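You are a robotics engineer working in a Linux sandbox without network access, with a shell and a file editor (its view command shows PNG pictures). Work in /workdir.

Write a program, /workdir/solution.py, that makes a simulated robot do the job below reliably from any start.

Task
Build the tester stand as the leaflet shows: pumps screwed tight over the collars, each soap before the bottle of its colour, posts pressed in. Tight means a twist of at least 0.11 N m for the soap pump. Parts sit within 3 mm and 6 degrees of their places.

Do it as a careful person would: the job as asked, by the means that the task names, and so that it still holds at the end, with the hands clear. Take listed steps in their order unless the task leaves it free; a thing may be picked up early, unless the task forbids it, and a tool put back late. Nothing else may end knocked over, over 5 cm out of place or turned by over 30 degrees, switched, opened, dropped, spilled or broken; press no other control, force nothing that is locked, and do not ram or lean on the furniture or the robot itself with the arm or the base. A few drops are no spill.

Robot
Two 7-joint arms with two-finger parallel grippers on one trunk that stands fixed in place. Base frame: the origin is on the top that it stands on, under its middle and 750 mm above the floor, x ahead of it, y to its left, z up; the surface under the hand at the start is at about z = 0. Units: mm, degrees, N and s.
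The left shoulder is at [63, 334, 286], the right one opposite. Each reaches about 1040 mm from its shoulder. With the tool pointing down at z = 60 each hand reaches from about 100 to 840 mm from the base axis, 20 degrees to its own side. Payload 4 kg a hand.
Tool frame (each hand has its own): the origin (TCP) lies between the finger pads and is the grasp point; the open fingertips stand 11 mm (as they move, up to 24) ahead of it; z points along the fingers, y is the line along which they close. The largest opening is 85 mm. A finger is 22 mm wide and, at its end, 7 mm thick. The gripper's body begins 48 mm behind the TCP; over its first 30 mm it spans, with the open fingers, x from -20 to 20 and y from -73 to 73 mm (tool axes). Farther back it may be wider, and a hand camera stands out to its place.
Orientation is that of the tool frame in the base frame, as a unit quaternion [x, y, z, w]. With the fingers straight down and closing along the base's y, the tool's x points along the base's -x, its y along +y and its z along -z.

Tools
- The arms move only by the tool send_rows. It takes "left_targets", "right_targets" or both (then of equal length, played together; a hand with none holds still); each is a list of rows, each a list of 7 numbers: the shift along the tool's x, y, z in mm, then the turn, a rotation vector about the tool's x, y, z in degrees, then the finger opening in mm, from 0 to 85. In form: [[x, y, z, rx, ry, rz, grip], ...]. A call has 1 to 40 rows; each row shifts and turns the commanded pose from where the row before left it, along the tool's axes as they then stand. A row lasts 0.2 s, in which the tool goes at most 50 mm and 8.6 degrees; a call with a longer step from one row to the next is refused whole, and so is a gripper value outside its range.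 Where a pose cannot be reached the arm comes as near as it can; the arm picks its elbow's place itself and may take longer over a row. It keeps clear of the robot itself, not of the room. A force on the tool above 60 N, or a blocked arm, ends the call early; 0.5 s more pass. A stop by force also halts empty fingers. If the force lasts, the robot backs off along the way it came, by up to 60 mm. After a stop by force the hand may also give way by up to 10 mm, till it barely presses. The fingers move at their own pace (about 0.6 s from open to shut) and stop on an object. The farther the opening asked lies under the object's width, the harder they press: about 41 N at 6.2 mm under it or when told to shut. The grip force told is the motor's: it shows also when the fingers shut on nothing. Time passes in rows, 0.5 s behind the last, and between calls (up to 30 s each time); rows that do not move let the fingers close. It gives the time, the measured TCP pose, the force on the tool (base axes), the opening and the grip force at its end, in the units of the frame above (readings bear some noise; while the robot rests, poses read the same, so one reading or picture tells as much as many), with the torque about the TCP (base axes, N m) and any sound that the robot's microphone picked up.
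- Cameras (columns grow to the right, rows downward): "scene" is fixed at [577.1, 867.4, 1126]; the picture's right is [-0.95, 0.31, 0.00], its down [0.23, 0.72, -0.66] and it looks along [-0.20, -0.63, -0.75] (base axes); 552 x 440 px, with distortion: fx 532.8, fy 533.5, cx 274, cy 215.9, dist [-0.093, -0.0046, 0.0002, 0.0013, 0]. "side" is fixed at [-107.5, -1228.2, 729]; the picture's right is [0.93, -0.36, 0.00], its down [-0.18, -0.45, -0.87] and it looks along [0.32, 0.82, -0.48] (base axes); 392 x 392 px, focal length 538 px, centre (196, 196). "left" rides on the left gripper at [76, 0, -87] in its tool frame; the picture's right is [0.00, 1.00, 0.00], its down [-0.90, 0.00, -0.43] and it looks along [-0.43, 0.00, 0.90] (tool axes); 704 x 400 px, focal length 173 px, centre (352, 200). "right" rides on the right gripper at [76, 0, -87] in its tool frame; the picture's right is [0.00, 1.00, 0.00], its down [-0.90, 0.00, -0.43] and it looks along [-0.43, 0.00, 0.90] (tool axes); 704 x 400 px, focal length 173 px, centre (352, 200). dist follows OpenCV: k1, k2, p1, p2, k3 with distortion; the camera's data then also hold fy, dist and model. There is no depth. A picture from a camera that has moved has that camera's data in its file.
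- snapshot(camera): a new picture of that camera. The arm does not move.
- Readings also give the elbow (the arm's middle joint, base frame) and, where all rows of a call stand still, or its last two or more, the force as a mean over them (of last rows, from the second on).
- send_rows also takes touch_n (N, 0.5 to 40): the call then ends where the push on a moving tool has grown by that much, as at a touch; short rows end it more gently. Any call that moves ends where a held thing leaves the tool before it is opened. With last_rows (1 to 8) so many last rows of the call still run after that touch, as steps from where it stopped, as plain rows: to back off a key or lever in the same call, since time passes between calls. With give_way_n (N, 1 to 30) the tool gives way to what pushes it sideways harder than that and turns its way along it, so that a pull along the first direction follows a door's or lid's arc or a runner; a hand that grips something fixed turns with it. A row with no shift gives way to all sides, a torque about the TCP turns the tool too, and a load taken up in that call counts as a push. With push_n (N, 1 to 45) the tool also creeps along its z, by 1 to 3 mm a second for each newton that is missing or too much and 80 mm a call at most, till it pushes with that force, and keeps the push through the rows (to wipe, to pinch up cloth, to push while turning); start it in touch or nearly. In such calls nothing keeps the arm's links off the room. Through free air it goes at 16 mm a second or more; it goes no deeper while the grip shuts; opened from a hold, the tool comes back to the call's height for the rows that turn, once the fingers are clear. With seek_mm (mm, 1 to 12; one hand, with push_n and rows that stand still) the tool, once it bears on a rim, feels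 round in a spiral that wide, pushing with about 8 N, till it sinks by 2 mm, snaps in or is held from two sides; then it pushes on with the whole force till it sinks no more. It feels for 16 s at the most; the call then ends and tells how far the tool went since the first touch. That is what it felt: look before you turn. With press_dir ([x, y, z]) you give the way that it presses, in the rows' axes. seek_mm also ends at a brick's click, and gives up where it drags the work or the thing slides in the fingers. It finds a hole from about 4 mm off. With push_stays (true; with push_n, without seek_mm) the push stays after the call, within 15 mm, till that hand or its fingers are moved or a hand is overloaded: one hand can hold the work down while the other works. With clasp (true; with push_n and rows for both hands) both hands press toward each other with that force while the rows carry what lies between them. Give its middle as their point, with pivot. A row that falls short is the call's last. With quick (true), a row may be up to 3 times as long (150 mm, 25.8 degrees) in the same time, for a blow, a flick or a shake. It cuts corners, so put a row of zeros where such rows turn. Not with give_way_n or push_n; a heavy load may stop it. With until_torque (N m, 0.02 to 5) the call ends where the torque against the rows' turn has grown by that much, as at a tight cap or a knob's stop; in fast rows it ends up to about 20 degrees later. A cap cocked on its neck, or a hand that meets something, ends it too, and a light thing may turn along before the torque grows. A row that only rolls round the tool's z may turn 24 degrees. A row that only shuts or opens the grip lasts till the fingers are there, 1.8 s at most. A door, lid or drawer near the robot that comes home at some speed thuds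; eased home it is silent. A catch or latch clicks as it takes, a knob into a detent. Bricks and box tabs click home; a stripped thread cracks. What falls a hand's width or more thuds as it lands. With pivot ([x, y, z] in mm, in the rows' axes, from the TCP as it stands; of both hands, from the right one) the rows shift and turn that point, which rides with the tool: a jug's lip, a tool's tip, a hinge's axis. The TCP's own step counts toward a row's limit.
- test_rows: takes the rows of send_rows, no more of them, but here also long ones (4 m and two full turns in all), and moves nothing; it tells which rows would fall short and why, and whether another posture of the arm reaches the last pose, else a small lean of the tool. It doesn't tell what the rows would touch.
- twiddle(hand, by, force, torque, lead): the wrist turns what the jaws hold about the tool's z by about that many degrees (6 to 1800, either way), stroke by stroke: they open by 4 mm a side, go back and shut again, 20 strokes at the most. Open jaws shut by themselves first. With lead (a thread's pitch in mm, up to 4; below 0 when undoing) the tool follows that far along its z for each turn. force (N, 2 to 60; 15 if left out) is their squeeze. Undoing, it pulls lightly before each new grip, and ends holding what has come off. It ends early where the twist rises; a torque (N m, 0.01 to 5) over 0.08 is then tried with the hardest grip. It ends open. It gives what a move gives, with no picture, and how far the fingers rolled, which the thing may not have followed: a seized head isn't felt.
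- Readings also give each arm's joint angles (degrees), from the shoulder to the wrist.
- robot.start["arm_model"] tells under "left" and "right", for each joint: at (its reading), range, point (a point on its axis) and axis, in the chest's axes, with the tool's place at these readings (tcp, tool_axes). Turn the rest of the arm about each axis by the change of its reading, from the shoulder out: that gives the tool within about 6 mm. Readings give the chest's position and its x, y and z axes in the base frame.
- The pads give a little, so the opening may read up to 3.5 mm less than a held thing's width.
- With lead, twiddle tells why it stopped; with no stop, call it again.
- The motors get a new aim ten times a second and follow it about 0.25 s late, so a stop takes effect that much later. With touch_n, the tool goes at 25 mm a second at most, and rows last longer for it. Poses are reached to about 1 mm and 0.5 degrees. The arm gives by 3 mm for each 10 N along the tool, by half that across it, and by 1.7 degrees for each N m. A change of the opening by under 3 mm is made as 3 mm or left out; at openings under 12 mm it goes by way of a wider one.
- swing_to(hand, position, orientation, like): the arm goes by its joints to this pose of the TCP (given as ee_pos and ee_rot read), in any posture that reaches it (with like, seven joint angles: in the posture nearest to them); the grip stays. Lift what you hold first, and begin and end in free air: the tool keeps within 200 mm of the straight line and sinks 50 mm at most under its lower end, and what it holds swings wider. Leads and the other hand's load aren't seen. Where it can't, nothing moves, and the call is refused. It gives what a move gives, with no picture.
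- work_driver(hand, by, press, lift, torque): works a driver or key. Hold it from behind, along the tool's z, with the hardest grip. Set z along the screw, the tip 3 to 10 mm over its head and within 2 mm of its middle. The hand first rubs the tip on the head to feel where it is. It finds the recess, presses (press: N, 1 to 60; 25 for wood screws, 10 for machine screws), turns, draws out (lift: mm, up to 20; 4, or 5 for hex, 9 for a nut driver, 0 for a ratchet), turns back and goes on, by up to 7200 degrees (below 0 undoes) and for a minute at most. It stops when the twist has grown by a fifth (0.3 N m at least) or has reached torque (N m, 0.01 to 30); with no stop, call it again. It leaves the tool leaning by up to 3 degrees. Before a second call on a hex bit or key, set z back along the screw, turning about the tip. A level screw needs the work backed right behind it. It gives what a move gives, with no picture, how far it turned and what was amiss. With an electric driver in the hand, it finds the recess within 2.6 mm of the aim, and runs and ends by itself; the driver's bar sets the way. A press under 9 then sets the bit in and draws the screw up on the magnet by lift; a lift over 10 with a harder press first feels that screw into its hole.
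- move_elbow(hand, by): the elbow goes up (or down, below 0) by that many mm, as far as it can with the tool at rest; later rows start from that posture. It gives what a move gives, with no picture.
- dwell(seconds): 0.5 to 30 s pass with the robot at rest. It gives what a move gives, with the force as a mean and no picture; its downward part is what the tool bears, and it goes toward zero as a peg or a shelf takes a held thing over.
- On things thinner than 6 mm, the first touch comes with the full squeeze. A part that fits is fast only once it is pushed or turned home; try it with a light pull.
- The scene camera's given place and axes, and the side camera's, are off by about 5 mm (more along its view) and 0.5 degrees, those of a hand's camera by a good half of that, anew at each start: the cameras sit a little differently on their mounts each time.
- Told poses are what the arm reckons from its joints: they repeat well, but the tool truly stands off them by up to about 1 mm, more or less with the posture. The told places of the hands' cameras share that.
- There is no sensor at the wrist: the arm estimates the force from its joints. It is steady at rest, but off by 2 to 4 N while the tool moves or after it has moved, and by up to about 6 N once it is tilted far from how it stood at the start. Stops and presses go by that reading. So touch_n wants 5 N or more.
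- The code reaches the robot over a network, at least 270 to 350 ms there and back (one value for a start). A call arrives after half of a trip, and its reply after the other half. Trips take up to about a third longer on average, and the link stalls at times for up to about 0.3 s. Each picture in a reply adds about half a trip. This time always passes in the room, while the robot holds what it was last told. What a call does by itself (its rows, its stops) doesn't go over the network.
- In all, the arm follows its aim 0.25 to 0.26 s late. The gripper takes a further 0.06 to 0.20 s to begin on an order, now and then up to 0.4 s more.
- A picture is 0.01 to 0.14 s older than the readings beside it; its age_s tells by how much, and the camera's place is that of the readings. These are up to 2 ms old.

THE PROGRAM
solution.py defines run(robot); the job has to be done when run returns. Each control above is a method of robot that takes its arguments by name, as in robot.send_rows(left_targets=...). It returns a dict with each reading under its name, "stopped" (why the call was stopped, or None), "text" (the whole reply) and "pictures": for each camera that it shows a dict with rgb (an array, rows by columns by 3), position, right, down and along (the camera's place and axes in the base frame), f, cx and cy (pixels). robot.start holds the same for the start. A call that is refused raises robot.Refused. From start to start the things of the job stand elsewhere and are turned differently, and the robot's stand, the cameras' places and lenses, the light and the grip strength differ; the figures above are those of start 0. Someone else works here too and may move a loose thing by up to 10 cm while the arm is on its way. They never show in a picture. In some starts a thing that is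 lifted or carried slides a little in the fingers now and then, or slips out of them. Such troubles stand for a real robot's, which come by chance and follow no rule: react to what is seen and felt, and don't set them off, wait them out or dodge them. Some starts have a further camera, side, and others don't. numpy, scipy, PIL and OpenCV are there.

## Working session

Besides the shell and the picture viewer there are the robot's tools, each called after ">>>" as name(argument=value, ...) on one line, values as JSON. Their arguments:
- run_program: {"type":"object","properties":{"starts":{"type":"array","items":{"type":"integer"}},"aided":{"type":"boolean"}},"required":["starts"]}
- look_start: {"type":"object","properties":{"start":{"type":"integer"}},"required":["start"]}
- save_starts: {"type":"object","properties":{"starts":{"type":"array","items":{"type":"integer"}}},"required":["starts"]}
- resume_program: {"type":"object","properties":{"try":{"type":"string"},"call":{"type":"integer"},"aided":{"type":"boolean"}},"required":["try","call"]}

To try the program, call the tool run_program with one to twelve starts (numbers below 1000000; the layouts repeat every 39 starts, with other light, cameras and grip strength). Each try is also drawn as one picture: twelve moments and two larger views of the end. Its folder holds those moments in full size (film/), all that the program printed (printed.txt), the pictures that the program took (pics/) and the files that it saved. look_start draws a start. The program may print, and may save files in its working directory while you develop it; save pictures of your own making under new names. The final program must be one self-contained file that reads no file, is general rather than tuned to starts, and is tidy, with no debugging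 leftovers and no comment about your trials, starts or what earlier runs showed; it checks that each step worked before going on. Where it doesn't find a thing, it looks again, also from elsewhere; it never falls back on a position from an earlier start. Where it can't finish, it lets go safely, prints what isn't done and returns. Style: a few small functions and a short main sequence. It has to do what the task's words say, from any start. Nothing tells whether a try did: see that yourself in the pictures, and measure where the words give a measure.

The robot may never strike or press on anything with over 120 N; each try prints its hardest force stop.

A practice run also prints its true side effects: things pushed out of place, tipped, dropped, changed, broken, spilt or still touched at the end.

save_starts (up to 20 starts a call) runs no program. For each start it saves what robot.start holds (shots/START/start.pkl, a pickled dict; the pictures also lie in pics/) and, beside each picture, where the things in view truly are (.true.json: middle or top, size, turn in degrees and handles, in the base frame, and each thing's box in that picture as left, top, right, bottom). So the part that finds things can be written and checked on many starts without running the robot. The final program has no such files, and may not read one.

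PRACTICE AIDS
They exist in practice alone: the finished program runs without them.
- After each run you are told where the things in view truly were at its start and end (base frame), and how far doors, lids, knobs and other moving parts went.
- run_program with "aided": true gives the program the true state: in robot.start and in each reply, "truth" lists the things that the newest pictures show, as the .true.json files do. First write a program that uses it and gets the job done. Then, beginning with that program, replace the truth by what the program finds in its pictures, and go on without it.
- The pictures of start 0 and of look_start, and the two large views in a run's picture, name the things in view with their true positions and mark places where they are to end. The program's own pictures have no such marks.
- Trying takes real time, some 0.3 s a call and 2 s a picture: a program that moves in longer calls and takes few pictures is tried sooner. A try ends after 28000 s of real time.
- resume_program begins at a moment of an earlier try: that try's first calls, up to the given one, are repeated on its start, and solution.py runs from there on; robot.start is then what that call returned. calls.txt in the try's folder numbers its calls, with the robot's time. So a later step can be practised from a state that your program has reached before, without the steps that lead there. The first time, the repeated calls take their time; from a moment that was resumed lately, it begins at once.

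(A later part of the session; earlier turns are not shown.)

```bash
cd /workdir; cat src/g_world.py
```

```text
# ---------------------------------------------------------------- knowing the table

SCENTS = ("yellow", "pink", "teal")
LEAST_MERIT = {"base": 0.3, "leaflet": 0.2, "rack": 0.2, "post": 0.07, "foot": 0.1, "sign": 0.08, "carton": 0.15,
               "bottle": 0.12, "dish": 0.3, "holder": 0.3, "soap": 0.3, "collar": 0.25, "pump": 0.22, "flag": 0.1}
STOCK = ([("base", None), ("leaflet", None), ("leaflet", None), ("rack", None), ("post", None), ("post", None),
          ("foot", None), ("sign", None)] + [("carton", colour) for colour in ("purple", "green", "orange")] * 2
         + [("bottle", colour) for colour in SCENTS] + [("dish", None)] * 3 + [("holder", None)]
         + [("soap", colour) for colour in SCENTS] + [("collar", None)] * 3 + [("pump", None)] * 3 + [("flag", None)])


class World:
    def __init__(self, robot):
        self.arms, self.active = [Arm(robot, hand) for hand in HANDS], None
        self.table = find_table([View(p, table_colour(p["rgb"])) for p in robot.start["pictures"].values()])
        self.wall = Thing("wall", self.table)
        self.things = [Thing(kind, None, colour) for kind, colour in STOCK]
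        self.things += [self.wall, Thing("mast", np.eye(4))] + [arm.column for arm in self.arms]
        self.base = self.things[0]

    def known(self, but=()):
        return [thing for thing in self.things if thing.T is not None and thing not in but]

    def loose(self):
        return [thing for thing in self.things if thing.kind in GRIPS and not thing.placed]

    def relief(self, arm, but=()):
        """What is in the way of this arm while the other one rests."""
        resting = [Thing("arm", pose(other.column.T[:3, 3], other.polar(other.rest)[0]))
                   for other in self.arms if other is not arm and other.rest is not None]
        return Relief(self.known(but) + resting)

    def covers(self, views, *but):
        return {view: view.cover(self.known(but)) for view in views}

    def on_table(self, point):
        x, y, _ = apply(inv(self.table), point)
        return -795 < x < -8 and y > 12

    def area(self, centre=None, half=0):
        """A grid over the part of the table that belongs to the job, or over a square of it."""
        low, high = np.array([-770, 25]), np.array([-15, 1230])
        if centre is not None:
            middle = np.clip(apply(inv(self.table), centre)[:2], low, high)
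            low, high = np.maximum(low, middle - half), np.minimum(high, middle + half)
        return apply(self.table, np.mgrid[low[0]:high[0]:4.0, low[1]:high[1]:4.0, 0:1.0][..., 0].transpose(1, 2, 0))


def likely_poses(world, thing, covers):
    """Where a thing is to be expected by its kind."""
    holders = {other.kind: other.T for other in world.known()}
    if thing.kind == "post" and "rack" in holders:
        return [holders["rack"] @ pose([x, 0, 4]) for x in (-104, -58, 58, 104)]
    if thing.kind == "sign" and "foot" in holders:
        return [holders["foot"] @ pose([0, 0, 5])]
    if thing.kind == "leaflet":
        rests = [world.table @ pose([-100, y, 0]) for y in range(300, 1600, 200)]
        return [climb(thing, nearest(covers, T[:3, 3]), T, [30, 120, 0, 0, 0, 4])[0] for T in rests]
    return []


def credit(world, thing, T, covers):
    """Fits the thing from a rough pose; a fit that floats, with nothing to lean on, has less merit."""
    merit, T = judge(thing, T, covers)
    points, others = apply(T, thing.skin), world.known([thing, world.wall])
    rests = stands(T) or apply(T, thing.middle)[2] < 28 or any(other.distance(points).min() < 10 for other in others)
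    return merit * (1 if rests else 0.6), T


def find(world, thing, views, area):
    """Finds the thing in the views, where it was or else in the area; tells whether it did."""
    covers, least = world.covers(views, thing), LEAST_MERIT[thing.kind]
    rough = likely_poses(world, thing, covers) if thing.T is None else [thing.T]
    fits = [(0, np.eye(4))] + [credit(world, thing, T, covers) for T in rough]
    if thing.T is not None:
        thing.last = thing.centre
    for count in (8, 14) if thing.kind != "leaflet" else ():
        if max(merit for merit, _ in fits) > min(1.8 * least, 0.45):
            break
        if thing.last is not None:  # it may lie on the base
            area = area * [1, 1, 0] - Relief([world.base]).gaps(area[:, :, None] * [1, 1, 0], [0])[0][..., None] * UP
        rough = guesses(thing, covers, area, count)
        rough += [T @ pose(yaw=180) for T in rough if thing is world.base]
        fits += [credit(world, thing, T, covers) for T in rough if world.on_table(apply(T, thing.middle))]

    def trust(fit):
        moved = thing.T is not None and norm(apply(fit[1], thing.middle) - thing.centre) > 40
        return fit[0] > least, fit[0] * (0.6 if moved else 1)

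    merit, T = max(fits, key=trust)
    note("find", thing, merit, T, "moved", norm(T[:3, 3] - thing.T[:3, 3]) if thing.T is not None else None, len(fits))
    thing.T = T if merit > least else None
    return merit > least


def calibrate(world, views):
    """Finds how each hand's camera truly sits, from the finger pads and, once it is known, the base."""
    base = world.base.T
    sights = [(Thing("pads", view.tool), view, view.rim - FAR * (view.rim == 0)) for view in views]
    if base is not None:
        sights += [(world.base, view, cover) for view, cover in world.covers(views, world.base).items()
                   if norm(view.T[:3, 3] - base[:3, 3]) < 620]

    def place(x):
        for arm, offset in zip(world.arms, x[:12].reshape(2, 6)):
            arm.lens = twist(offset)
        for view in views:
            view.T = view.told @ view.arm.lens
        if base is not None:
            world.base.T = base @ pose([x[12], x[13], 0], x[14])

    align(sights, place, [4, 4, 6, *[0.01 if base is None else 0.35] * 3] * 2 + [5, 5, 2], (14, 10, 6, 4, 3, 2, 2))
    for view in views:
        view.mask_hand(85)


def way(world, arm, goal, floor, least_ease):
    """A route to above the goal; empty fingers are drawn in where that opens one."""
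    floor = min([floor] + [T[2, 3] + arm.headroom(T, floor - T[2, 3]) for T in (arm.T, goal) if T[2, 3] < floor])
    relief, load = world.relief(arm, [arm.held]), [apply(arm.hold, arm.held.skin)] if arm.held else []
    for opening in [round(arm.width)] if arm.held else [round(arm.opening), 48, 14]:
        path = route(arm, relief, arm.T, goal, np.vstack([hand_skin(opening, opening), *load]), floor, least_ease)
        if path:
            arm.opening = min(arm.opening, opening)
            return line(arm.T, path[0], 20 if arm.held else 45) + path
    arm.mishaps.append(goal)
    raise Trouble(f"there is no way for the {arm.hand} arm")


def travel(world, arm, goal, floor=150):
    """Takes the hand up and over to above the goal; the other arm is first sent to rest."""
    if world.active not in (None, arm):
        travel(world, world.active, world.active.rest)
    world.active = arm
    for least_ease in (-4, 0, 5):
        arm.raise_elbow()
        path = way(world, arm, goal, floor, least_ease)
        stopped = arm.follow(path)
        if stopped:
            break
        if arm.off(path[-1]) < 12:
            return
    raise Trouble(f"the {arm.hand} arm did not get to its goal: {stopped}")


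def vantage(world, point, height):
    """The arm and the tool pose that bring a camera most easily to this height above the point."""
    spots = point * [1, 1, 0] + np.vstack([[height * UP]] + [circle(radius, height, n=8) for radius in (70, 150, 260)])
    best = []
    for arm in world.arms:
        poses = np.array([[tool(spot, heading(spot - arm.shoulder) + spin) @ pose(-CAMERA) for spin in (0, -70, 70)]
                          for spot in spots])
        cost = strain(arm, world.relief(arm), poses, hand_skin(85, 85) * [1.2, 1.2, 1])
        cost += norm((spots - point)[:, :2], axis=1)[:, None] / 100 + abs(norm((point - arm.shoulder)[:2]) - 480) / 500
        best.append((cost.min() + 0.3 * (arm is not world.active), arm, poses.reshape(-1, 4, 4)[cost.argmin()]))
    return min(best, key=lambda option: option[0])[1:]


def look_around(world, points, height):
    """Pictures from above those of the points that a hand gets to."""
    stops, views = [vantage(world, point, height) for point in points], []
    stops.sort(key=lambda stop: (stop[0] is not world.active, stop[0].side * stop[0].polar(stop[1])[0] * -1))
    for arm, T in stops:
        try:
            arm.opening = arm.opening if arm.held else 85.0
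            travel(world, arm, T, height - 87)
            views.append(arm.look())
        except Trouble as trouble:
            note(trouble)
    return views


def wake(world):
    """Brings each arm into its elbow-up posture and chooses where it rests."""
    for arm in world.arms:
        bearing, distance = arm.polar(arm.T)[:2]
        home = arm.from_polar([bearing, min(distance, 380), 340, 0, 0, 0])
        above = shifted(arm.T, UP * max(340 - arm.T[2, 3], 0))
        arm.follow(line(arm.T, above) + line(above, shifted(above, home[:3, 3] - above[:3, 3])))
        arm.swing(home)
        aside = heading(world.table[:, 0]) + arm.side * np.r_[75, 90, 105, 60:-120:-15]
        rests = arm.from_polar([[bearing, 400, 340, 0, 0, 0] for bearing in aside])
        relief, skin = world.relief(arm), hand_skin(85, 85) * [1.3, 1.3, 1]
        arm.rest = next((T for T in rests if route(arm, relief, arm.T, T, skin, 340)), home)
        travel(world, arm, arm.rest)


def survey(world, distances=(180, 480), first=130, height=425):
    """Looks the table over in rows at these distances from the wall and searches for all that isn't known."""
    points = [apply(world.table, np.array([-x, y, 0.0])) for y in range(first, 1200, 240) for x in distances]
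    views = look_around(world, points, height)
    if world.base.T is None:
        calibrate(world, views)
        world.table = world.wall.T = find_table(views)
        if find(world, world.base, views, world.area()):
            calibrate(world, views)
    for thing in world.things + world.loose():
        if thing.T is None:
            find(world, thing, views, world.area())


def review(world, point):
    """Looks from several sides at the surroundings of a point and finds the loose things there anew."""
    views = look_around(world, point + np.vstack([circle(120, 0, n=4), [0, 0, 0]]), 320)
    near = [thing for thing in world.loose() if thing.T is None or norm((thing.centre - point)[:2]) < 160]
    for thing in sorted(near, key=lambda thing: thing.T is None) + near:
        find(world, thing, views, world.area(point, 260))


def search(world, things):
    """Searches till the things are known: first where they were last, then all over the table."""
    for thing in things:
        if thing.T is None and thing.last is not None:
            review(world, thing.last)
    for rows in [((180, 480), 130, 425), ((80, 330, 580), 60, 370), ((220, 420, 640), 180, 330)]:
        if any(thing.T is None for thing in things):
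            survey(world, *rows)


def carry_along(world, before):
    """Moves all that is placed on the base as the base has moved."""
    for thing in world.things:
        if thing.placed:
            thing.T = world.base.T @ inv(before) @ thing.T


def track(world, views, carriers):
    """Follows the base, and the parts that carry the next one; tells whether they are about where they were."""
    base, group = world.base, [world.base, *carriers]
    before = [thing.T for thing in group]
    sights = [(thing, view, cover) for thing in group for view, cover in world.covers(views, thing).items()]

    def place(x):
        for thing, T in zip(group, before):
            thing.T = before[0] @ pose([x[0], x[1], 0], x[2]) @ inv(before[0]) @ T

    match = align(sights, place, [4, 4, 1], (8, 5, 3, 2, 2))
    found = base.T if match > 0.5 else before[0]
    note("track", match, (inv(before[0]) @ base.T)[:2, 3], spin_of(inv(before[0]) @ base.T))
    place(np.zeros(3))
    base.T = found
    carry_along(world, before[0])
    for host in carriers[:1]:
        T = host.T
        m = refine(host, world.covers(views, host), [0.3, 0.3, 0, 0, 0, 0], (3, 2, 2))
        note("host", m, (host.T - T)[:2, 3])
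    return match > 0.5


def find_base(world):
    """Finds the base anew after it has been moved."""
    base, before = world.base, world.base.T
    views = look_around(world, base.centre + circle(110, 0, n=3), 400)
    covers = {view: view.cover([thing for thing in world.known([base]) if not thing.placed]) for view in views}
    rough = [before] + [T @ pose(yaw=turn) for T in guesses(base, covers, world.area(base.centre, 260)) for turn in (0, 180)]
    merit, T = max((judge(base, T, covers) for T in rough), key=lambda fit: fit[0])
    note("find base", merit, T, before)
    if merit > 0.15:
        base.T = T
        carry_along(world, before)
```

```bash
cd /workdir; cat src/h_job.py
```

```text
# ---------------------------------------------------------------- picking and placing

DEPTHS = {"bottle": 24, "collar": 22, "pump": 77, "dish": 8, "soap": 13, "holder": 24, "post": 26, "sign": 14}


def look_from(world, arm, T, height, sides=False):
    """A picture from this height over the tool's pose T; with sides, two more that tell depths."""
    views = []
    for side in (70, -70) if sides else ():
        aside = T @ pose([0, side, 0])
        if arm.ease(shifted(aside, UP * (max(height - aside[2, 3], 0) + 60))) > 0:
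            with suppress(Trouble):
                travel(world, arm, aside, height)
                views.append(arm.look())
    travel(world, arm, T, height)
    return views + [arm.look()]


def hover(world, thing, choose):
    """Brings a hand just over the thing, looking on the way down; gives the plan that choose makes for it."""
    views, plan = [], choose()
    for rise in (130, 50, 50, 50, 50, 50):
        if plan.cost == np.inf:
            break
        arm, before = plan.arm, thing.centre
        arm.opening = 85.0
        sides = thing.kind == "sign" or rise < 100 and (thing.kind == "post" or not stands(thing.T))
        fresh = look_from(world, arm, plan.pick, plan.pick[2, 3] + rise, sides)
        if not find(world, thing, fresh, world.area(before, 150)):
            raise Trouble(f"the {thing} is not where it was")
        steady = norm(thing.centre - before) < 10
        views = views * int(steady) + fresh
        thing.T = judge(thing, thing.T, world.covers(views, thing))[1]
        plan = choose()
        note("plan", thing, thing.T, plan.cost, plan.arm and plan.arm.hand, plan.pick, plan.put, plan.width)
        if rise < 100 and steady and plan.arm is arm:
            if norm((plan.pick - arm.T)[:2, 3]) < 15 and norm((plan.pick - arm.T)[:3, :3]) < 0.4:
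                return plan
    raise Trouble(f"no hand gets at the {thing}")


def descend(arm, T, step, touch):
    """Lines the tool up over the pose and lowers it there, or till it touches; tells how far it stayed short."""
    above = shifted(T, UP * (arm.T[2, 3] - T[2, 3]))
    arm.follow(line(arm.T, above, 10, 4) + line(above, T, step), touch_n=touch)
    return arm.T[2, 3] - T[2, 3]


def lift(arm, rise):
    """Draws the held thing straight up, unless something holds it back."""
    if arm.move(shifted(arm.T, rise * UP), 4, touch_n=9):
        raise Trouble(f"the {arm.held} does not come up")


def draw_out(world, arm):
    """Draws a thing that lay partly under the leaflet or the rack out to the side."""
    thing, roofs = arm.held, Relief([other for other in world.known() if other.kind in ("leaflet", "rack")])
    points = apply(thing.T, thing.skin)[:, None]
    under = roofs.gaps(points, [0])[0] < -25
    if stands(thing.T) or not under.any():
        return
    away, turns = heading(arm.T[:3, 3] - points[under, 0].mean(0)), np.array([0, -20, 20, -40, 40])
    shifts = np.array([np.outer(range(0, 120, 5), pose(yaw=away + turn)[:3, 0]) for turn in turns]) + 4 * UP
    hand = apply(arm.T, hand_skin(round(arm.width), round(arm.width)))
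    free = np.cumprod(world.relief(arm, [thing]).gaps(hand + shifts[:, :, None], [0])[0] > -2, axis=1)
    left = (roofs.gaps(points + shifts[:, :, None, None], [6])[0] < -25).sum(-1)
    cost = np.where(free, left, FAR) + norm(shifts, axis=-1) / 200 + np.abs(turns[:, None]) / 400
    raised, out = shifted(arm.T, 4 * UP), shifted(arm.T, shifts.reshape(-1, 3)[cost.argmin()])
    note("draw out", under.sum(), cost.min(), (out - arm.T)[:3, 3])
    arm.follow([raised] + line(raised, out, 5), touch_n=9)


def take(world, thing, choose):
    """Grasps the thing and lifts it clear."""
    plan = hover(world, thing, choose)
    arm = plan.arm
    arm.grip(openings(thing.kind, plan.width)[0])
    if descend(arm, plan.pick, 5, 8) > 2.5:
        raise Trouble(f"the fingers met something on their way to the {thing}")
    arm.grip(0)
    if not max(plan.width - 4, 1.5) < arm.width < plan.width + 2.5:
        raise Trouble(f"the fingers did not get hold of the {thing}")
    error = inv(arm.T) @ plan.pick  # the pads make good what of it lies across them
    arm.held = thing
    arm.hold = pose(error[:3, 3] * [1, 0, 1], 0, heading(error[[2, 0], 2])) @ inv(plan.pick) @ thing.T
    draw_out(world, arm)
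    lift(arm, 100 if thing.kind == "post" else 45)
    return plan


def check_hold(arm, view):
    """Sees whether the held thing has slid down in the fingers."""
    thing, before = arm.held, arm.held.T
    if thing.kind == "sign":  # the camera sees only its edge
        return
    pads = pose(apply(arm.T, (fingertip(arm.width) - 6) * UP), heading(arm.T[:, 1]) - 90)
    sigma = [1.5, 0.2, 4, 0.2, 0.7, 0.2] if thing.kind == "pump" else [0.3, 0.2, 5, 0.2, 0.4, 0.2]
    match = refine(thing, {view: view.cover([])}, sigma, (8, 5, 3, 2, 2), pads)
    change = inv(pads) @ thing.T @ inv(before) @ pads
    note("hold", thing, match, change[:3, 3], Rotation.from_matrix(change[:3, :3]).as_rotvec(degrees=True)[1])
    if match > 0.25 and norm(change[:3, 3]) > 2:
        arm.hold = inv(arm.T) @ thing.T
    thing.T = arm.T @ arm.hold


def aim(arm, goal, near):
    """The tool's pose next to near that has the held thing at the goal."""
    spin, period = spin_of(inv(goal) @ near @ arm.hold), PERIODS.get(arm.held.kind)
    return goal @ pose(yaw=period * round(spin / period) if period else spin) @ inv(arm.hold)


def press(arm, force, **options):
    """Pushes straight down till the tool bears the force."""
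    for _ in range(4):
        arm.follow([arm.T] * 5, push_n=force, press_dir=(-arm.T[2, :3]).tolist(), **options)
        if options or arm.told("wrist_force")[2] > 0.75 * force:
            break


def line_up(world, arm, near, step):
    """Brings the held thing just over the step's place, looking on the way down; gives the tool's pose at home."""
    depth = DEPTHS[step.kind]
    for _ in range(3):
        T = aim(arm, step.goal(), near)
        view, = look_from(world, arm, T, T[2, 3] + depth + 30)
        check_hold(arm, view)
        if track(world, [view], step.carriers):
            break
        find_base(world)
    descend(arm, shifted(aim(arm, step.goal(), near), UP * (depth + 8)), 5, 8)
    view = arm.look()
    check_hold(arm, view)
    track(world, [view], step.carriers)
    return aim(arm, step.goal(), near)


def push_home(arm, kind, T):
    """Presses what has entered its place down to the tool's pose T; tells whether that was all it needs."""
    if kind == "post":
        upright = lean_of(arm.T) > 130  # a hand that lies flat would press with its knuckles
        for force in (28, 40) if upright else ():
            if "snap" not in arm.heard:
                press(arm, force)
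        return "snap" in arm.heard or upright and arm.T[2, 3] - T[2, 3] < 3
    if kind != "pump" and arm.T[2, 3] - T[2, 3] > (1.2 if kind == "dish" else 2.5):
        press(arm, 10, seek_mm=3)
        note("sought", arm.T[2, 3] - T[2, 3], (arm.T - T)[:2, 3])
    return True


def insert(world, arm, near, step):
    """Lowers the held thing into the step's place; a tube that misses is tried at a slant. Tells whether it is home."""
    depth, is_pump = DEPTHS[step.kind], step.kind == "pump"
    for attempt, slant in enumerate((5, -10, 5) if is_pump else (0, 0, 0)):
        T = line_up(world, arm, near, step)
        arm.heard, fits = "", min(depth - 3, 10)
        short = descend(arm, shifted(T, -4 * UP), 3, 6) - 4
        if fits < short < 40 and (attempt or is_pump):
            press(arm, 8, seek_mm=4)
        if not is_pump:
            press(arm, 10)
        note("short", short, arm.T[2, 3] - T[2, 3], (arm.T - T)[:2, 3])
        if arm.T[2, 3] - T[2, 3] < fits:
            return push_home(arm, step.kind, T)
        lift(arm, T[2, 3] + depth + 15 - arm.T[2, 3])
        pads = pose((fingertip(arm.width) - 6) * UP)
        arm.hold = pads @ pose(pitch=slant) @ inv(pads) @ arm.hold
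    raise Trouble(f"the {arm.held} does not go into its place")


def release(arm, rise=60):
    """Opens the fingers and lifts them off."""
    arm.grip(openings(arm.held.kind, round(arm.width))[1] if arm.held else max(arm.opening, arm.told("width") + 8))
    arm.follow(line(arm.T, shifted(arm.T, rise * UP), 12))


def lay_down(world, arm, goals):
    """Leaves the held thing at the easiest of these goals."""
    thing = arm.held
    poses, width = np.vstack([turned(thing.kind, T, np.arange(0, 180, 10)) for T in goals]), round(arm.width)
    tools = poses @ inv(arm.hold)
    cost = strain(arm, world.relief(arm, [thing]), tools, hand_skin(openings(thing.kind, width)[1], width))
    cost += 2 * np.abs(tools[..., 2, 1])
    if cost.min() == np.inf:
        raise Trouble(f"there is no room for the {thing}")
    best = cost.argmin()
    check_hold(arm, *look_from(world, arm, tools[best], tools[best][2, 3] + 40))
    descend(arm, shifted(aim(arm, poses[best], tools[best]), -8 * UP), 4, 6)
    release(arm)
    thing.T = poses[best]


def set_aside(world, thing, goal):
    plan = take(world, thing, lambda: relay_plan(world, thing, goal))
    thing.detours += 1
    lay_down(world, plan.arm, [plan.goal])


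def misplacement(thing, goal):
    """By how many mm and degrees a thing is off its goal."""
    error = inv(goal) @ thing.T
    spin = abs(wrap(spin_of(error), PERIODS.get(thing.kind, 1e-6)))
    shift = apply(error, thing.middle * UP) - thing.middle * UP
    return norm(np.maximum(shift, [-FAR, -FAR, shift[2] / 3])), max(lean_of(error), spin)  # it can hardly sit too low


def sits(world, thing, step, views):
    """Tells whether the views show the thing in the step's place."""
    covers, goal = world.covers(views, thing), step.goal()
    goal = goal @ pose(yaw=PERIODS.get(thing.kind, 0) * round(spin_of(inv(goal) @ thing.T) / PERIODS.get(thing.kind, 1)))
    thing.T = goal
    match = refine(thing, covers, [2, 2, 2, 3, 3, 3], (6, 4, 2, 2))
    merit = match * contrast(thing, thing.T[None], covers)[0]
    shift, turn = misplacement(thing, goal)
    note("sits", thing, match, merit, shift, turn, (inv(goal) @ thing.T)[:3, 3])
    if merit < 0.4 * LEAST_MERIT[thing.kind] or shift > 3.5 or turn > 6:
        return False
    thing.T = goal
    return True


def confirm(world, arm, thing, step):
    """Looks whether the thing that was let go sits right; in doubt, also from both sides."""
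    for sides in (thing.kind == "sign", True):
        views = look_from(world, arm, arm.T, arm.T[2, 3], True) if sides else [arm.look()]
        track(world, views, step.carriers)
        if sits(world, thing, step, views):
            return
    raise Trouble(f"the {thing} does not sit right")


# ---------------------------------------------------------------- screwing a pump on

THREAD, PITCH, TWIST = 728.0, 3.0, 0.18
UNDO, SLIP = 24.0, 9.5  # the turn that takes a pump off its thread, and how far the fingers slip in it
SEATED, TIGHT = 98.5, 92.0  # heights of the cap


def nozzle_error(world, pump, to_come):
    """How far the pump is to be turned so that its nozzle faces the front after the turn that is to come."""
    return wrap(to_come - 90 - spin_of(inv(world.base.T) @ pump.T))


def rested(T):
    """The pose of a loose pump near T: it is either seated on its thread or caught on the bottle's lip."""
    return shifted(T, UP * (SEATED + 5 * (T[2, 3] > SEATED + 2.5) - T[2, 3]))


def sight_pump(world, step):
    """Looks straight down on the pump to see that it is on its bottle, and where its nozzle points."""
    pump, bottle = step.thing, step.host
    arm, T = vantage(world, pump.centre, 270)
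    arm.opening = 85.0
    views = look_from(world, arm, T, T[2, 3])
    if not track(world, views, step.carriers[:1]):
        find_base(world)
        raise Trouble("the base is not where it was")
    covers, height = world.covers(views, pump), pump.T[2, 3] - bottle.T[2, 3]
    poses = np.array([bottle.T @ pose(height * UP, yaw) for yaw in range(0, 360, 3)])
    spout = support(apply(poses, np.mgrid[15:23:2, -2:3:2, 36:37].reshape(3, -1).T), "white", covers).mean(1)
    best = poses[gaussian_filter1d(spout, 2, mode="wrap").argmax()]
    pump.T = best
    match = refine(pump, covers, [1, 1, 2, 2, 2, 3], (4, 3, 2, 2), pose(best[:3, 3]))
    note("pump", match, spout.max(), np.median(spout), inv(bottle.T) @ pump.T, "nozzle", spin_of(inv(world.base.T) @ best), spin_of(inv(world.base.T) @ pump.T))
    pump.T = best @ pose(yaw=spin_of(inv(best) @ pump.T))
    if match < 0.3 or np.ptp(spout) < 0.3:
        pump.placed, pump.last, pump.T, step.thing = False, pump.centre, None, None
        raise Trouble("the pump is not on its bottle")


def stroke_plan(world, pump, by, back=0):
    """The arm and grasp for the longest stroke toward this turn of the pump, after one back, and how long it is."""
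    best, steps = [], np.r_[0, back, np.copysign(np.arange(10, 181, 10), by)]
    for arm in world.arms:
        relief = world.relief(arm, [pump])
        for yaw in np.add.outer([0, 180], [0, -15, 15, -30, 30]).ravel():
            poses = np.array([pump.T @ tool((4.5 + fingertip(28.7)) * UP, yaw + step) for step in steps])
            cost = strain(arm, relief, poses, hand_skin(46, 28.7))
            spin = arm.posture(poses)[0][:, 6]
            free = np.cumprod((cost < np.inf) & (np.abs(spin - spin[0]) < 200)).sum()
            length = min(10 * (free - 2), abs(by))
            cost = cost[0] - length / 30 + abs(wrap(yaw, 180)) / 60 + 2 * (arm is not world.active)
            best.append((cost if length > 0 else np.inf, arm, poses[0], np.copysign(length, by)))
    cost, *stroke = min(best, key=lambda option: option[0])
    if cost == np.inf:
        raise Trouble("no hand can turn the pump")
    return stroke


def reach_cap(world, arm, T):
    """Puts open fingers round the pump's cap."""
    arm.opening = 44.0
    travel(world, arm, T, T[2, 3] + 50)
    arm.opening = 44.0
    if descend(arm, T, 5, 8) > 2.5:
        raise Trouble("the fingers met something on their way to the pump's cap")


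def seat_pump(world, pump):
    """Winds the loose pump off its thread, turns it to where its nozzle is to start, and presses it on again."""
    arm, T, by = stroke_plan(world, pump, nozzle_error(world, pump, THREAD) + SLIP, UNDO)
    reach_cap(world, arm, T)
    arm.grip(0)
    if not 25 < arm.width < 31:
        raise Trouble("the fingers did not get hold of the pump's cap")
    start = arm.T[2, 3]
    turns = np.r_[np.arange(6, UNDO, 2), np.linspace(UNDO, by, int(abs(by - UNDO) / 8) + 2)]
    arm.follow([shifted(T, min(rise, 9) * UP) @ pose(yaw=-turn) for rise, turn in enumerate(turns)])
    descend(arm, shifted(T @ pose(yaw=-by), -9 * UP), 2, 6)
    z = arm.T[2, 3]
    press(arm, 8, seek_mm=3)
    note("seat", by, z - start, arm.T[2, 3] - start, (arm.T - T)[:2, 3])
    pump.T = rested(pump.T @ pose(UP * (arm.T[2, 3] - start), by - SLIP))
    arm.opening = 44.0
    release(arm, 50)


def screw(world, step):
    """Screws the pump down, stroke by stroke, till the wrist feels it tight."""
    pump = step.thing
    sight_pump(world, step)
    for _ in range(4 if pump.T[2, 3] > SEATED - 0.1 else 0):
        seat_pump(world, pump)
        sight_pump(world, step)
        if abs(nozzle_error(world, pump, THREAD)) < 3.5 and pump.T[2, 3] < SEATED + 1:
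            break
    total = 0
    for _ in range(10):
        arm, T, by = stroke_plan(world, pump, -180)
        reach_cap(world, arm, T)
        stopped = arm.call("twiddle", hand=arm.hand, by=max(float(-by), 6), force=15, torque=TWIST, lead=PITCH)
        rolled = abs(arm.reading["fingers rolled"])
        pump.T = pump.T @ pose(-UP * min(PITCH * rolled / 360, pump.T[2, 3] - TIGHT), -rolled)
        total += rolled
        note("stroke", by, rolled, total, stopped, (arm.T - T)[:3, 3])
        arm.opening = float(arm.told("width"))
        arm.follow(line(arm.T, shifted(arm.T, 50 * UP), 12))
        if stopped and "torque" in stopped:
            return sight_pump(world, step)
    raise Trouble("the pump does not get tight")


# ---------------------------------------------------------------- the job

class Step:
    """A part's place in the frame of the base; needs are the steps whose parts carry it."""

    def __init__(self, base, kind, position, colour=None, needs=()):
        self.base, self.kind, self.place, self.colour, self.needs = base, kind, pose(position), colour, needs
        self.thing, self.done = None, False

    def __repr__(self):
        return f"{self.colour or ''} {self.kind} at {self.place[:2, 3].astype(int).tolist()}".strip()

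    def takes(self, thing):
        return not self.thing and thing.kind == self.kind and self.colour in (None, thing.colour)

    @property
    def carriers(self):
        """The parts on whose axis this one sits."""
        return [need.thing for need in self.needs if self.kind != "sign"]

    @property
    def host(self):
        return self.carriers[0] if self.carriers else None

    def goal(self):
        T = self.base.T @ self.place
        return shifted(T, (self.host.T - T)[:3, 3] * [1, 1, 0]) if self.host else T


def leaflet_steps(base):
    """The steps in the leaflet's order. Seen from the front, the base's x points to the right and its y to the back."""
    lanes = (-106, -34, 38)
    bottles = [Step(base, "bottle", [x, 19, 12], colour) for x, colour in zip(lanes, SCENTS)]
    collars = [Step(base, "collar", [x, 19, 82], None, [bottle]) for x, bottle in zip(lanes, bottles)]
    pumps = [Step(base, "pump", [x, 19, SEATED], None, needs) for x, *needs in zip(lanes, bottles, collars)]
    dishes = [Step(base, "dish", [x, -62.6, 12]) for x in lanes]
    soaps = [Step(base, "soap", [x, -62.6, 17], colour, [dish]) for x, colour, dish in zip(lanes, SCENTS, dishes)]
    posts = [Step(base, "post", [x, 79, 10]) for x in (-100, 100)]
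    holder, sign = Step(base, "holder", [112, 19, 12]), Step(base, "sign", [0, 79, 136], None, posts)
    return [*bottles, *collars, *pumps, *dishes, *soaps, holder, *posts, sign]


def obstacle(world, thing, goal, stuck):
    """A loose thing that leans on this one or, if that is stuck, keeps the hand off it."""
    near = sorted((other for other in world.loose() if other.T is not None and other is not thing),
                  key=lambda other: thing.distance(apply(other.T, other.skin)).min())[:3]
    for count, other in enumerate(near, 1):
        points = apply(other.T, other.skin)
        touches = thing.distance(points[points[:, 2] > 0.5 * thing.centre[2]]).min(initial=FAR) < 4
        leans = other.kind == "pump" != thing.kind and touches and (lean_of(other.T) < 85 or thing.centre[2] < 15)
        blocks = stuck and min(best_plan(world, thing, [goal], 0, near[:count]).cost,
                               relay_plan(world, thing, goal, near[:count]).cost) < np.inf
        if (leans or blocks) and relay_plan(world, other, goal).cost < np.inf:
            return other
    return None


def in_stock(world, step):
    """The loose parts for the step whose places are known; where there is none, one is searched for."""
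    parts = [thing for thing in world.loose() if step.takes(thing)]
    if all(thing.T is None for thing in parts):
        search(world, [max(parts, key=lambda thing: thing.last is not None)])
    return [thing for thing in parts if thing.T is not None]


def fetch(world, steps, step):
    """Makes one move toward the step: its part goes into its place, or else something is first set aside."""
    goal = step.goal()
    costs = {thing: best_plan(world, thing, [goal]).cost for thing in in_stock(world, step)}
    for thing in sorted(costs, key=costs.get):
        detour = relay_plan(world, thing, goal).cost + 3 * thing.detours if costs[thing] > 5 else np.inf
        stuck = min(costs[thing], detour) == np.inf
        other = obstacle(world, thing, goal, stuck)
        note("STEP", step, thing.T, np.array(list(costs.values())), detour, other)
        if other or not stuck:
            break
    if other:
        return set_aside(world, other, next(later for later in steps if later.takes(other)).goal())
    if stuck:
        review(world, thing.centre)
        raise Trouble(f"no hand gets at the {thing}")
    if detour < costs[thing]:
        return set_aside(world, thing, goal)
    plan = take(world, thing, lambda: best_plan(world, thing, [goal]))
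    home = insert(world, plan.arm, plan.put, step)
    release(plan.arm)
    if thing.kind == "pump":
        thing.T = rested(shifted(step.goal(), UP * (thing.T - step.goal())[2, 3]))
    elif thing.kind == "post":  # once it is fast in the base, it must not be taken again
        thing.T = step.goal()
    else:
        confirm(world, plan.arm, thing, step)
    if home:
        thing.placed, step.thing, step.done = True, thing, thing.kind != "pump"


def recover(world):
    """Frees the working hand after trouble; what it still holds goes onto the table. Looks for what got lost."""
    arm = world.active
    arm.mishaps.append(arm.T)
    try:
        if arm.held:
            lift(arm, arm.headroom(arm.T, min(260 - arm.T[2, 3], DEPTHS[arm.held.kind] + 20)))
            lay_down(world, arm, free_poses(world, arm.held))
    except Trouble as trouble:
        print(trouble)
        if arm.held:
            descend(arm, shifted(arm.T, -UP * arm.T[2, 3]), 5, 6)
    release(arm, arm.headroom(arm.T, min(260 - arm.T[2, 3], 60)))
    for thing in world.loose():
        if thing.T is None and thing.last is not None:
            review(world, thing.last)


def build(world, steps):
    for step in steps:
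        for _ in range(9):
            if step.done or not all(need.done for need in step.needs) or not (step.thing or in_stock(world, step)):
                break
            try:
                if step.thing:
                    screw(world, step)
                    step.done = True
                else:
                    fetch(world, steps, step)
            except FAULTS as trouble:
                print(f"{step}: {trouble}")
                note("TROUBLE", step, trouble, "" if isinstance(trouble, Trouble) else "BUG " + __import__("traceback").format_exc())
                with suppress(*FAULTS):
                    recover(world)


def run(robot):
    world = World(robot)
    steps = leaflet_steps(world.base)
    try:
        wake(world)
        search(world, [world.base] + world.loose())
        if world.base.T is None:
            raise Trouble("the base is not to be seen")
        build(world, steps)
        travel(world, world.active, world.active.rest)
    except FAULTS as trouble:
        print(trouble)
    print("not done:", [step for step in steps if not step.done])
```

```bash
cd /workdir; cat src/a_head.py src/b_view.py src/c_things.py
```

```text
"""Builds the tester stand of the leaflet with two arms. Units: mm, degrees, N."""
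from collections import namedtuple
from contextlib import suppress
from functools import cache

import cv2
import numpy as np
from scipy.ndimage import gaussian_filter1d
from scipy.spatial import ConvexHull
from scipy.spatial.transform import Rotation

HANDS = ("left", "right")
UP = np.array([0.0, 0.0, 1.0])
FAR = 1e4
inv, norm = np.linalg.inv, np.linalg.norm


class Trouble(Exception):
    """A step did not work."""


FAULTS = (Trouble, ValueError, IndexError, cv2.error)  # a picture that shows nothing useful may also upset a fit


# ---------------------------------------------------------------- poses

def pose(position=(0, 0, 0), yaw=0.0, pitch=0.0, roll=0.0):
    """A 4 x 4 pose; it turns about z, then about the new y, then about the new z."""
    T = np.eye(4)
    T[:3, :3] = Rotation.from_euler("ZYZ", [yaw, pitch, roll], degrees=True).as_matrix()
    T[:3, 3] = position
    return T


def shifted(T, shift):
    T = T.copy()
    T[..., :3, 3] += shift
    return T


def twist(x):
    """The pose for a shift x[:3] and a rotation vector x[3:]."""
    x = np.array(x, float)
    T = np.tile(np.eye(4), x.shape[:-1] + (1, 1))
    T[..., :3, :3] = Rotation.from_rotvec(x[..., 3:], degrees=True).as_matrix()
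    T[..., :3, 3] = x[..., :3]
    return T


def apply(T, points):
    """The points moved by a pose, or by each of a stack of poses."""
    return points @ np.swapaxes(T[..., :3, :3], -1, -2) + (T[:3, 3] if T.ndim == 2 else T[:, None, :3, 3])


def heading(v):
    return np.degrees(np.arctan2(v[1], v[0]))


def wrap(angle, period=360.0):
    return (angle + period / 2) % period - period / 2


def spin_of(T):
    """How far a pose is turned about z, apart from its lean."""
    return heading([T[0, 0] + T[1, 1], T[1, 0] - T[0, 1]])


def lean_of(T):
    """How far the z axis of a pose, or of each of a stack, is off the upright."""
    return np.degrees(np.arccos(np.clip(T[..., 2, 2], -1, 1)))


# ---------------------------------------------------------------- pictures

def log_colour(rgb, blur):
    """Per pixel log(G / R), log(G / B) and log(G)."""
    L = np.log(cv2.GaussianBlur(rgb.astype("f4"), (0, 0), blur) + 4)
    return np.dstack([L[..., 1] - L[..., 0], L[..., 1] - L[..., 2], L[..., 1]])


def settle(colours, centre, radius):
    """The mode of the colours next to a guess of its hue."""
    for _ in range(5):
        near = colours[norm(colours[:, :2] - centre[:2], axis=1) < radius]
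        if len(near) < 60:
            break
        centre = np.median(near, axis=0)
    return centre


def table_colour(rgb, known=None):
    """The green of the table, which serves as the white card of each picture."""
    colours = log_colour(rgb, 1.2)[::3, ::3].reshape(-1, 3)
    colours = colours[colours[:, 2] > 3.9]
    if known is None:
        grey = settle(colours, np.array([-0.02, 0.04, 5.0]), 0.07)
        known = grey + [0.16, 0.045, 0.0]
    return settle(colours, known, 0.05)


HUES = {  # hue, its tolerance, least saturation
    "wood": (113, 16, 0.22), "yellow": (101, 11, 0.3), "red": (178, 14, 0.3), "pink": (-161, 17, 0.13),
    "teal": (-1, 16, 0.3), "blue": (-48, 20, 0.25), "purple": (-105, 20, 0.2), "green": (76, 14, 0.25),
    "orange": (120, 14, 0.4),
}


def ramp(x, low, high):
    return np.clip((x - low) / (high - low), 0, 1)


class View:
    """A picture with its camera; colours are told relative to the table's."""

    def __init__(self, data, table):
        self.rgb, self.table = data["rgb"], table
        self.scale = np.array([data["f"], data.get("fy", data["f"])])
        self.centre = np.array([data["cx"], data["cy"]]) - 0.5
        self.dist = data.get("dist")
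        self.told = np.eye(4)
        self.told[:3] = np.array([data[k] for k in ("right", "down", "along", "position")]).T
        self.T = self.told
        self.colour = log_colour(self.rgb, 0.7) - table.astype("f4")
        self.shade = self.rgb.astype("f4") / np.float32(np.exp(table[2]))
        self.rim = np.pad(np.zeros(np.array(self.rgb.shape[:2]) - 8, "f4"), 4, constant_values=FAR)
        self.blind = self.rim
        self.maps = {}

    def project(self, points):
        """Pixels and depths of points."""
        p = (points - self.T[:3, 3]) @ self.T[:3, :3]
        xy = p[..., :2] / np.maximum(p[..., 2:], 1.0)
        if self.dist is not None:
            r = np.minimum((xy ** 2).sum(-1, keepdims=True), 1.0)
            xy = xy * (1 + self.dist[0] * r + self.dist[1] * r * r)
        return xy * self.scale + self.centre, p[..., 2]

    def paint(self, image, corners, value):
        """Fills what a convex body covers in the picture."""
        depth = (corners - self.T[:3, 3]) @ self.T[:3, 2] - 10
        front, back = corners[depth > 0, None], corners[depth <= 0]
        if len(front):
            share = depth[depth > 0, None] / (depth[depth > 0, None] - depth[depth <= 0])
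            cut = (front + share[..., None] * (back - front)).reshape(-1, 3)
            uv = self.project(np.vstack([front[:, 0], cut]))[0]
            cv2.fillConvexPoly(image, cv2.convexHull(np.int32(uv * 8)), float(value), shift=3)

    def mask_hand(self, opening):
        image = self.rim.copy()
        for solid in gripper(opening)[:10]:
            self.paint(image, apply(self.tool, solid.corners), FAR)
        self.blind = cv2.dilate(image, np.ones((5, 5)))

    def cover(self, things):
        """Per pixel, the height below which one of the things, or the gripper, may hide a point."""
        image = np.full(self.blind.shape, -FAR, "f4")
        bodies = [apply(thing.T, solid.corners) for thing in things for solid in thing.solids]
        for top, i in sorted((body[:, 2].max(), i) for i, body in enumerate(bodies)):
            self.paint(image, bodies[i], top)
        return np.where(self.blind > 0, self.blind, cv2.dilate(image, np.ones((3, 3))))

    def likeness(self, colour):
        """Per pixel, from 0 to 1, how well it has this colour."""
        if colour not in self.maps:
            a, b, light = self.colour[..., 0] + 0.14, self.colour[..., 1] + 0.05, self.colour[..., 2]
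            saturation = np.hypot(a, b)
            if colour in HUES:
                hue, tolerance, least = HUES[colour]
                off = np.abs(wrap(np.degrees(np.arctan2(b, a)) - hue))
                like = ramp(off, 1.3 * tolerance, 0.7 * tolerance) * ramp(saturation, 0.7 * least, 1.1 * least)
                like *= ramp(light, -2.0, -1.6)
            elif colour == "white":
                like = ramp(a, 0.1, 0.05) * ramp(saturation, 0.16, 0.11) * ramp(light, -0.9, -0.5)
            elif colour == "steel":
                like = ramp(a, 0.1, 0.05) * ramp(saturation, 0.2, 0.13)
            elif colour == "paper":
                like = ramp(a, 0.1, 0.05)
            elif colour == "dark":
                like = ramp(light, -0.15, -0.35)
            elif colour == "black":
                like = ramp(light, -0.7, -1.0) * ramp(saturation, 0.45, 0.33)
            else:
                like = ramp(light, -0.3, -0.6) * ramp(b, -0.15, -0.08) * ramp(saturation, 0.5, 0.4)
            self.maps[colour] = like.astype("f4")
        return self.maps[colour]

    def table_mask(self):
        c = cv2.GaussianBlur(self.colour, (0, 0), 1.0)
        mask = (np.hypot(c[..., 0], c[..., 1]) < 0.065) & (c[..., 2] > -1.0)
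        return mask.astype("u1")


def read(image, uv, blend=cv2.INTER_LINEAR):
    """The image's values at a 2-d array of pixel places."""
    return cv2.remap(image, uv.astype("f4"), None, blend, borderMode=cv2.BORDER_REPLICATE)


def find_table(views):
    """The table's frame: the origin in its right corner at the wall, x into the wall."""
    grid = np.dstack([*np.mgrid[-600:1200:5.0, -1200:1200:5.0], np.zeros((360, 480))])
    seen = np.zeros(grid.shape[:2], "u1")
    for view in views:
        mask = cv2.morphologyEx(view.table_mask(), cv2.MORPH_OPEN, np.ones((5, 5)))
        seen |= read(mask * (view.blind == 0), view.project(grid)[0])
    _, labels, stats, _ = cv2.connectedComponentsWithStats(cv2.dilate(seen, np.ones((5, 5))))
    points = grid[(seen > 0) & (stats[labels, 4] > 1500)]

    def limits(yaw):
        return np.percentile(apply(pose(yaw=-yaw), points[::3]), [0.1, 99.9], axis=0)

    yaw = min(np.arange(-80, 80, 0.5), key=lambda a: np.ptp(limits(a)[:, 0]))
    low, high = limits(yaw)
    return pose(yaw=yaw) @ pose([high[0], low[1], 0])


# ---------------------------------------------------------------- shapes

def circle(radius, z, x=0.0, y=0.0, n=32):
    a = np.linspace(0, 2 * np.pi, n, endpoint=False)
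    return np.c_[x + radius * np.cos(a), y + radius * np.sin(a), np.full(n, z)]


def rectangle(half_x, half_y, z, x=0.0, y=0.0):
    return np.array([[1, 1, 0], [-1, 1, 0], [-1, -1, 0], [1, -1, 0]]) * [half_x, half_y, 0] + [x, y, z]


def spread(a, b, spacing):
    """Arrays from a to b, both included, whose points lie at most that far apart."""
    return np.linspace(a, b, int(np.max(norm(b - a, axis=-1)) / spacing) + 2)


class Solid:
    """A convex body between a lower and an upper rim; bevel breaks its edges."""

    def __init__(self, low, high, bevel=0.0):
        self.rims = np.array([low, high])
        self.centre = self.rims.mean((0, 1))
        cuts = 1 - np.eye(3) if len(low) == 4 else np.array([[0, 0, 1], [1, 1, 0]])
        self.corners = np.unique(np.vstack([self.inset(bevel * cut) for cut in cuts]).reshape(-1, 3), axis=0)
        self.planes = np.unique(ConvexHull(self.corners).equations.round(5), axis=0)

    def inset(self, cut):
        middle = np.concatenate([self.rims.mean(1, keepdims=True)[..., :2], np.full((2, 1, 1), self.centre[2])], -1)
        half = np.abs(self.rims - middle).max(1, keepdims=True)
        return middle + (self.rims - middle) * np.maximum(half - cut, 0.3) / half

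    def skin(self, cut, spacing):
        """Points on the sides, which are first drawn in by cut."""
        rims = self.inset(cut)[:, ::1 if self.rims.shape[1] == 4 else 4]
        sides = [spread(rims[:, k - 1], rims[:, k], spacing)[1:] for k in range(rims.shape[1])]
        return spread(*np.vstack(sides).swapaxes(0, 1), spacing).reshape(-1, 3)

    def distance(self, points):
        return (points @ self.planes[:, :3].T + self.planes[:, 3]).max(-1)


def box(z0, z1, half_x, half_y, x=0.0, y=0.0, bevel=0.0):
    return Solid(rectangle(half_x, half_y, z0, x, y), rectangle(half_x, half_y, z1, x, y), bevel)


def cylinder(z0, z1, radius, bevel=0.0):
    return Solid(circle(radius, z0), circle(radius, z1), bevel)


SHAPES = {
    "base": [box(0, 20, 155, 102), box(0, 36, 155, 58.5, y=43.5)],
    "bottle": [box(0, 70, 20, 20, bevel=2), cylinder(70, 92, 10.8)],
    "collar": [cylinder(0, 10, 19, 0.5)],
    "pump": [cylinder(0, 17, 14.4, 0.7), cylinder(17, 30, 4.2), cylinder(30, 40.5, 10, 0.8),
             box(32, 37, 7.5, 3.3, x=16), cylinder(-18.5, 0, 5.6, 0.8), cylinder(-71.5, -18, 2.3)],
    "dish": [cylinder(0, 18, 27.6, 1)],
    "soap": [cylinder(0, 22, 19.5, 2.5)],
    "holder": [cylinder(57, 61, 20), cylinder(61, 74, 13)],
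    "post": [box(90, 140, 11, 8), box(0, 90, 11, 8)],
    "sign": [box(0, 62, 125, 1.5)],
    "foot": [box(0, 5, 40, 20), box(0, 24, 40, 8)],
    "rack": [box(80, 86, 132, 22), box(0, 4, 132, 28), box(0, 86, 2, 22, x=130), box(0, 86, 2, 22, x=-130)],
    "leaflet": [box(0, 3, 100, 210), Solid(rectangle(100, 210, 3), rectangle(2, 210, 264, x=46))],
    "wall": [box(0, 1200, 150, 1400, x=150, y=800)],
    "carton": [box(0, 52, 37.5, 15)],
    "flag": [box(0, 24, 8, 11), box(24, 64, 1.5, 4), box(64, 104, 1.5, 19)],
    "column": [cylinder(0, 230, 48), cylinder(230, 650, 60)],
    "arm": [box(320, 800, 290, 75, x=220)],
    "mast": [cylinder(0, 55, 52), box(55, 102, 95, 34, x=-38),
             Solid(rectangle(25, 18, 100, x=-15), rectangle(30, 18, 900, x=-125))],
    "pads": [box(-25.8, 9.5, 10.25, 3.5, y=y) for y in (-46.3, 46.3)],
}
COLOURS = {"base": "wood", "collar": "red", "pump": "white", "dish": "white", "holder": "steel", "post": "black",
           "sign": "slate", "foot": "blue", "rack": "blue", "leaflet": "paper", "flag": "yellow", "pads": "dark"}
RIMS = {
    "base": [rectangle(20.7, 20.7, 34.4, x, 19) for x in (-106, -34, 38)]
    + [rectangle(11.4, 8.4, 34.4, x, 79) for x in (-100, 100)]
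    + [circle(20.7, 34.6, 112, 19), rectangle(32.8, 19.8, 20.2, 113, -61)],
    "bottle": [circle(8.2, 92)],
    "collar": [circle(11.9, 10)],
}


class Thing:
    """A thing with its pose T, which is None while it isn't found."""

    def __init__(self, kind, T=None, colour=None):
        self.kind, self.T, self.colour, self.solids = kind, T, colour or COLOURS.get(kind), SHAPES[kind]
        self.placed, self.last, self.detours = False, None, 0
        corners = np.vstack([solid.corners for solid in self.solids])
        self.middle = (corners.min(0) + corners.max(0)) / 2
        self.radius = norm(corners - self.middle, axis=1).max()
        spacing, gap = max(14, self.radius / 5), max(6, self.radius / 20)
        seen = self.solids[:1] if kind == "leaflet" else self.solids
        self.inner = np.vstack([solid.skin(gap / 2, spacing) for solid in seen])
        outer = np.vstack([solid.skin([-gap, -gap, 2], spacing * 1.3) for solid in seen])
        self.outer = outer[np.min([solid.distance(outer) for solid in self.solids], axis=0) > gap / 2]
        self.skin = np.vstack([solid.skin(0, spacing) for solid in self.solids])
        if kind == "holder":  # its body is a mirror, which pictures hardly show
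            self.skin = np.vstack([self.skin, circle(20, 0, n=8)])

    def __repr__(self):
        return self.kind if self.kind in COLOURS else f"{self.colour} {self.kind}"

    @property
    def centre(self):
        return apply(self.T, self.middle)

    def distance(self, points):
        local = apply(inv(self.T), points)
        return np.min([solid.distance(local) for solid in self.solids], axis=0)


def fingertip(opening):
    """How far the fingertips stand ahead of the TCP."""
    return 24.3 - 57.15 * (1 - np.cos(np.arcsin((opening / 2 - 5) / 57.15)))


@cache
def gripper(opening):
    """The hand's solids in the tool frame: eight for the fingers, two for the palm, then what stands farther back."""
    half, tip, knee = opening / 2, fingertip(opening), -60 - 0.3 * opening

    def face(z, inner, outer, half_x):
        return rectangle(half_x, (outer - inner) / 2, z, 0, (outer + inner) / 2)

    faces = [face(tip, half, half + 7.3, 11), face(tip - 36, half, half + 17, 11.5),
             face(tip - 46, half - 1, half + 33, 16), face(knee, 8, 66 + 0.12 * opening, 20), face(-98, 0, 70, 20)]
    fingers = [Solid(a * [1, side, 1], b * [1, side, 1]) for a, b in zip(faces, faces[1:]) for side in (1, -1)]
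    return fingers + [Solid(rectangle(20, 19, -48), rectangle(30, 43, -85)), cylinder(-150, -90, 40),
                      box(-128, -81, 14, 19, x=-43), Solid(rectangle(18, 20, -87, 79), rectangle(30, 20, -125, 68)),
                      box(-170, -128, 22, 48, x=60), cylinder(-350, -150, 46)]


@cache
def hand_skin(opening, width):
    """Points on the hand, with its fingertips both at the opening and nearly closed on the width."""
    solids = gripper(opening)
    tips = [solid.skin(0, 6) for solid in solids[:2] + gripper(min(width + 4, opening))[:2]]
    fronts = [solid.inset([cut, cut, 0]).reshape(-1, 3)[::3] for solid in solids[8:13] for cut in (8, 16)]
    return np.vstack(tips + fronts + [solid.skin(0, 14 if i < 13 else 30) for i, solid in enumerate(solids) if i > 1])
```

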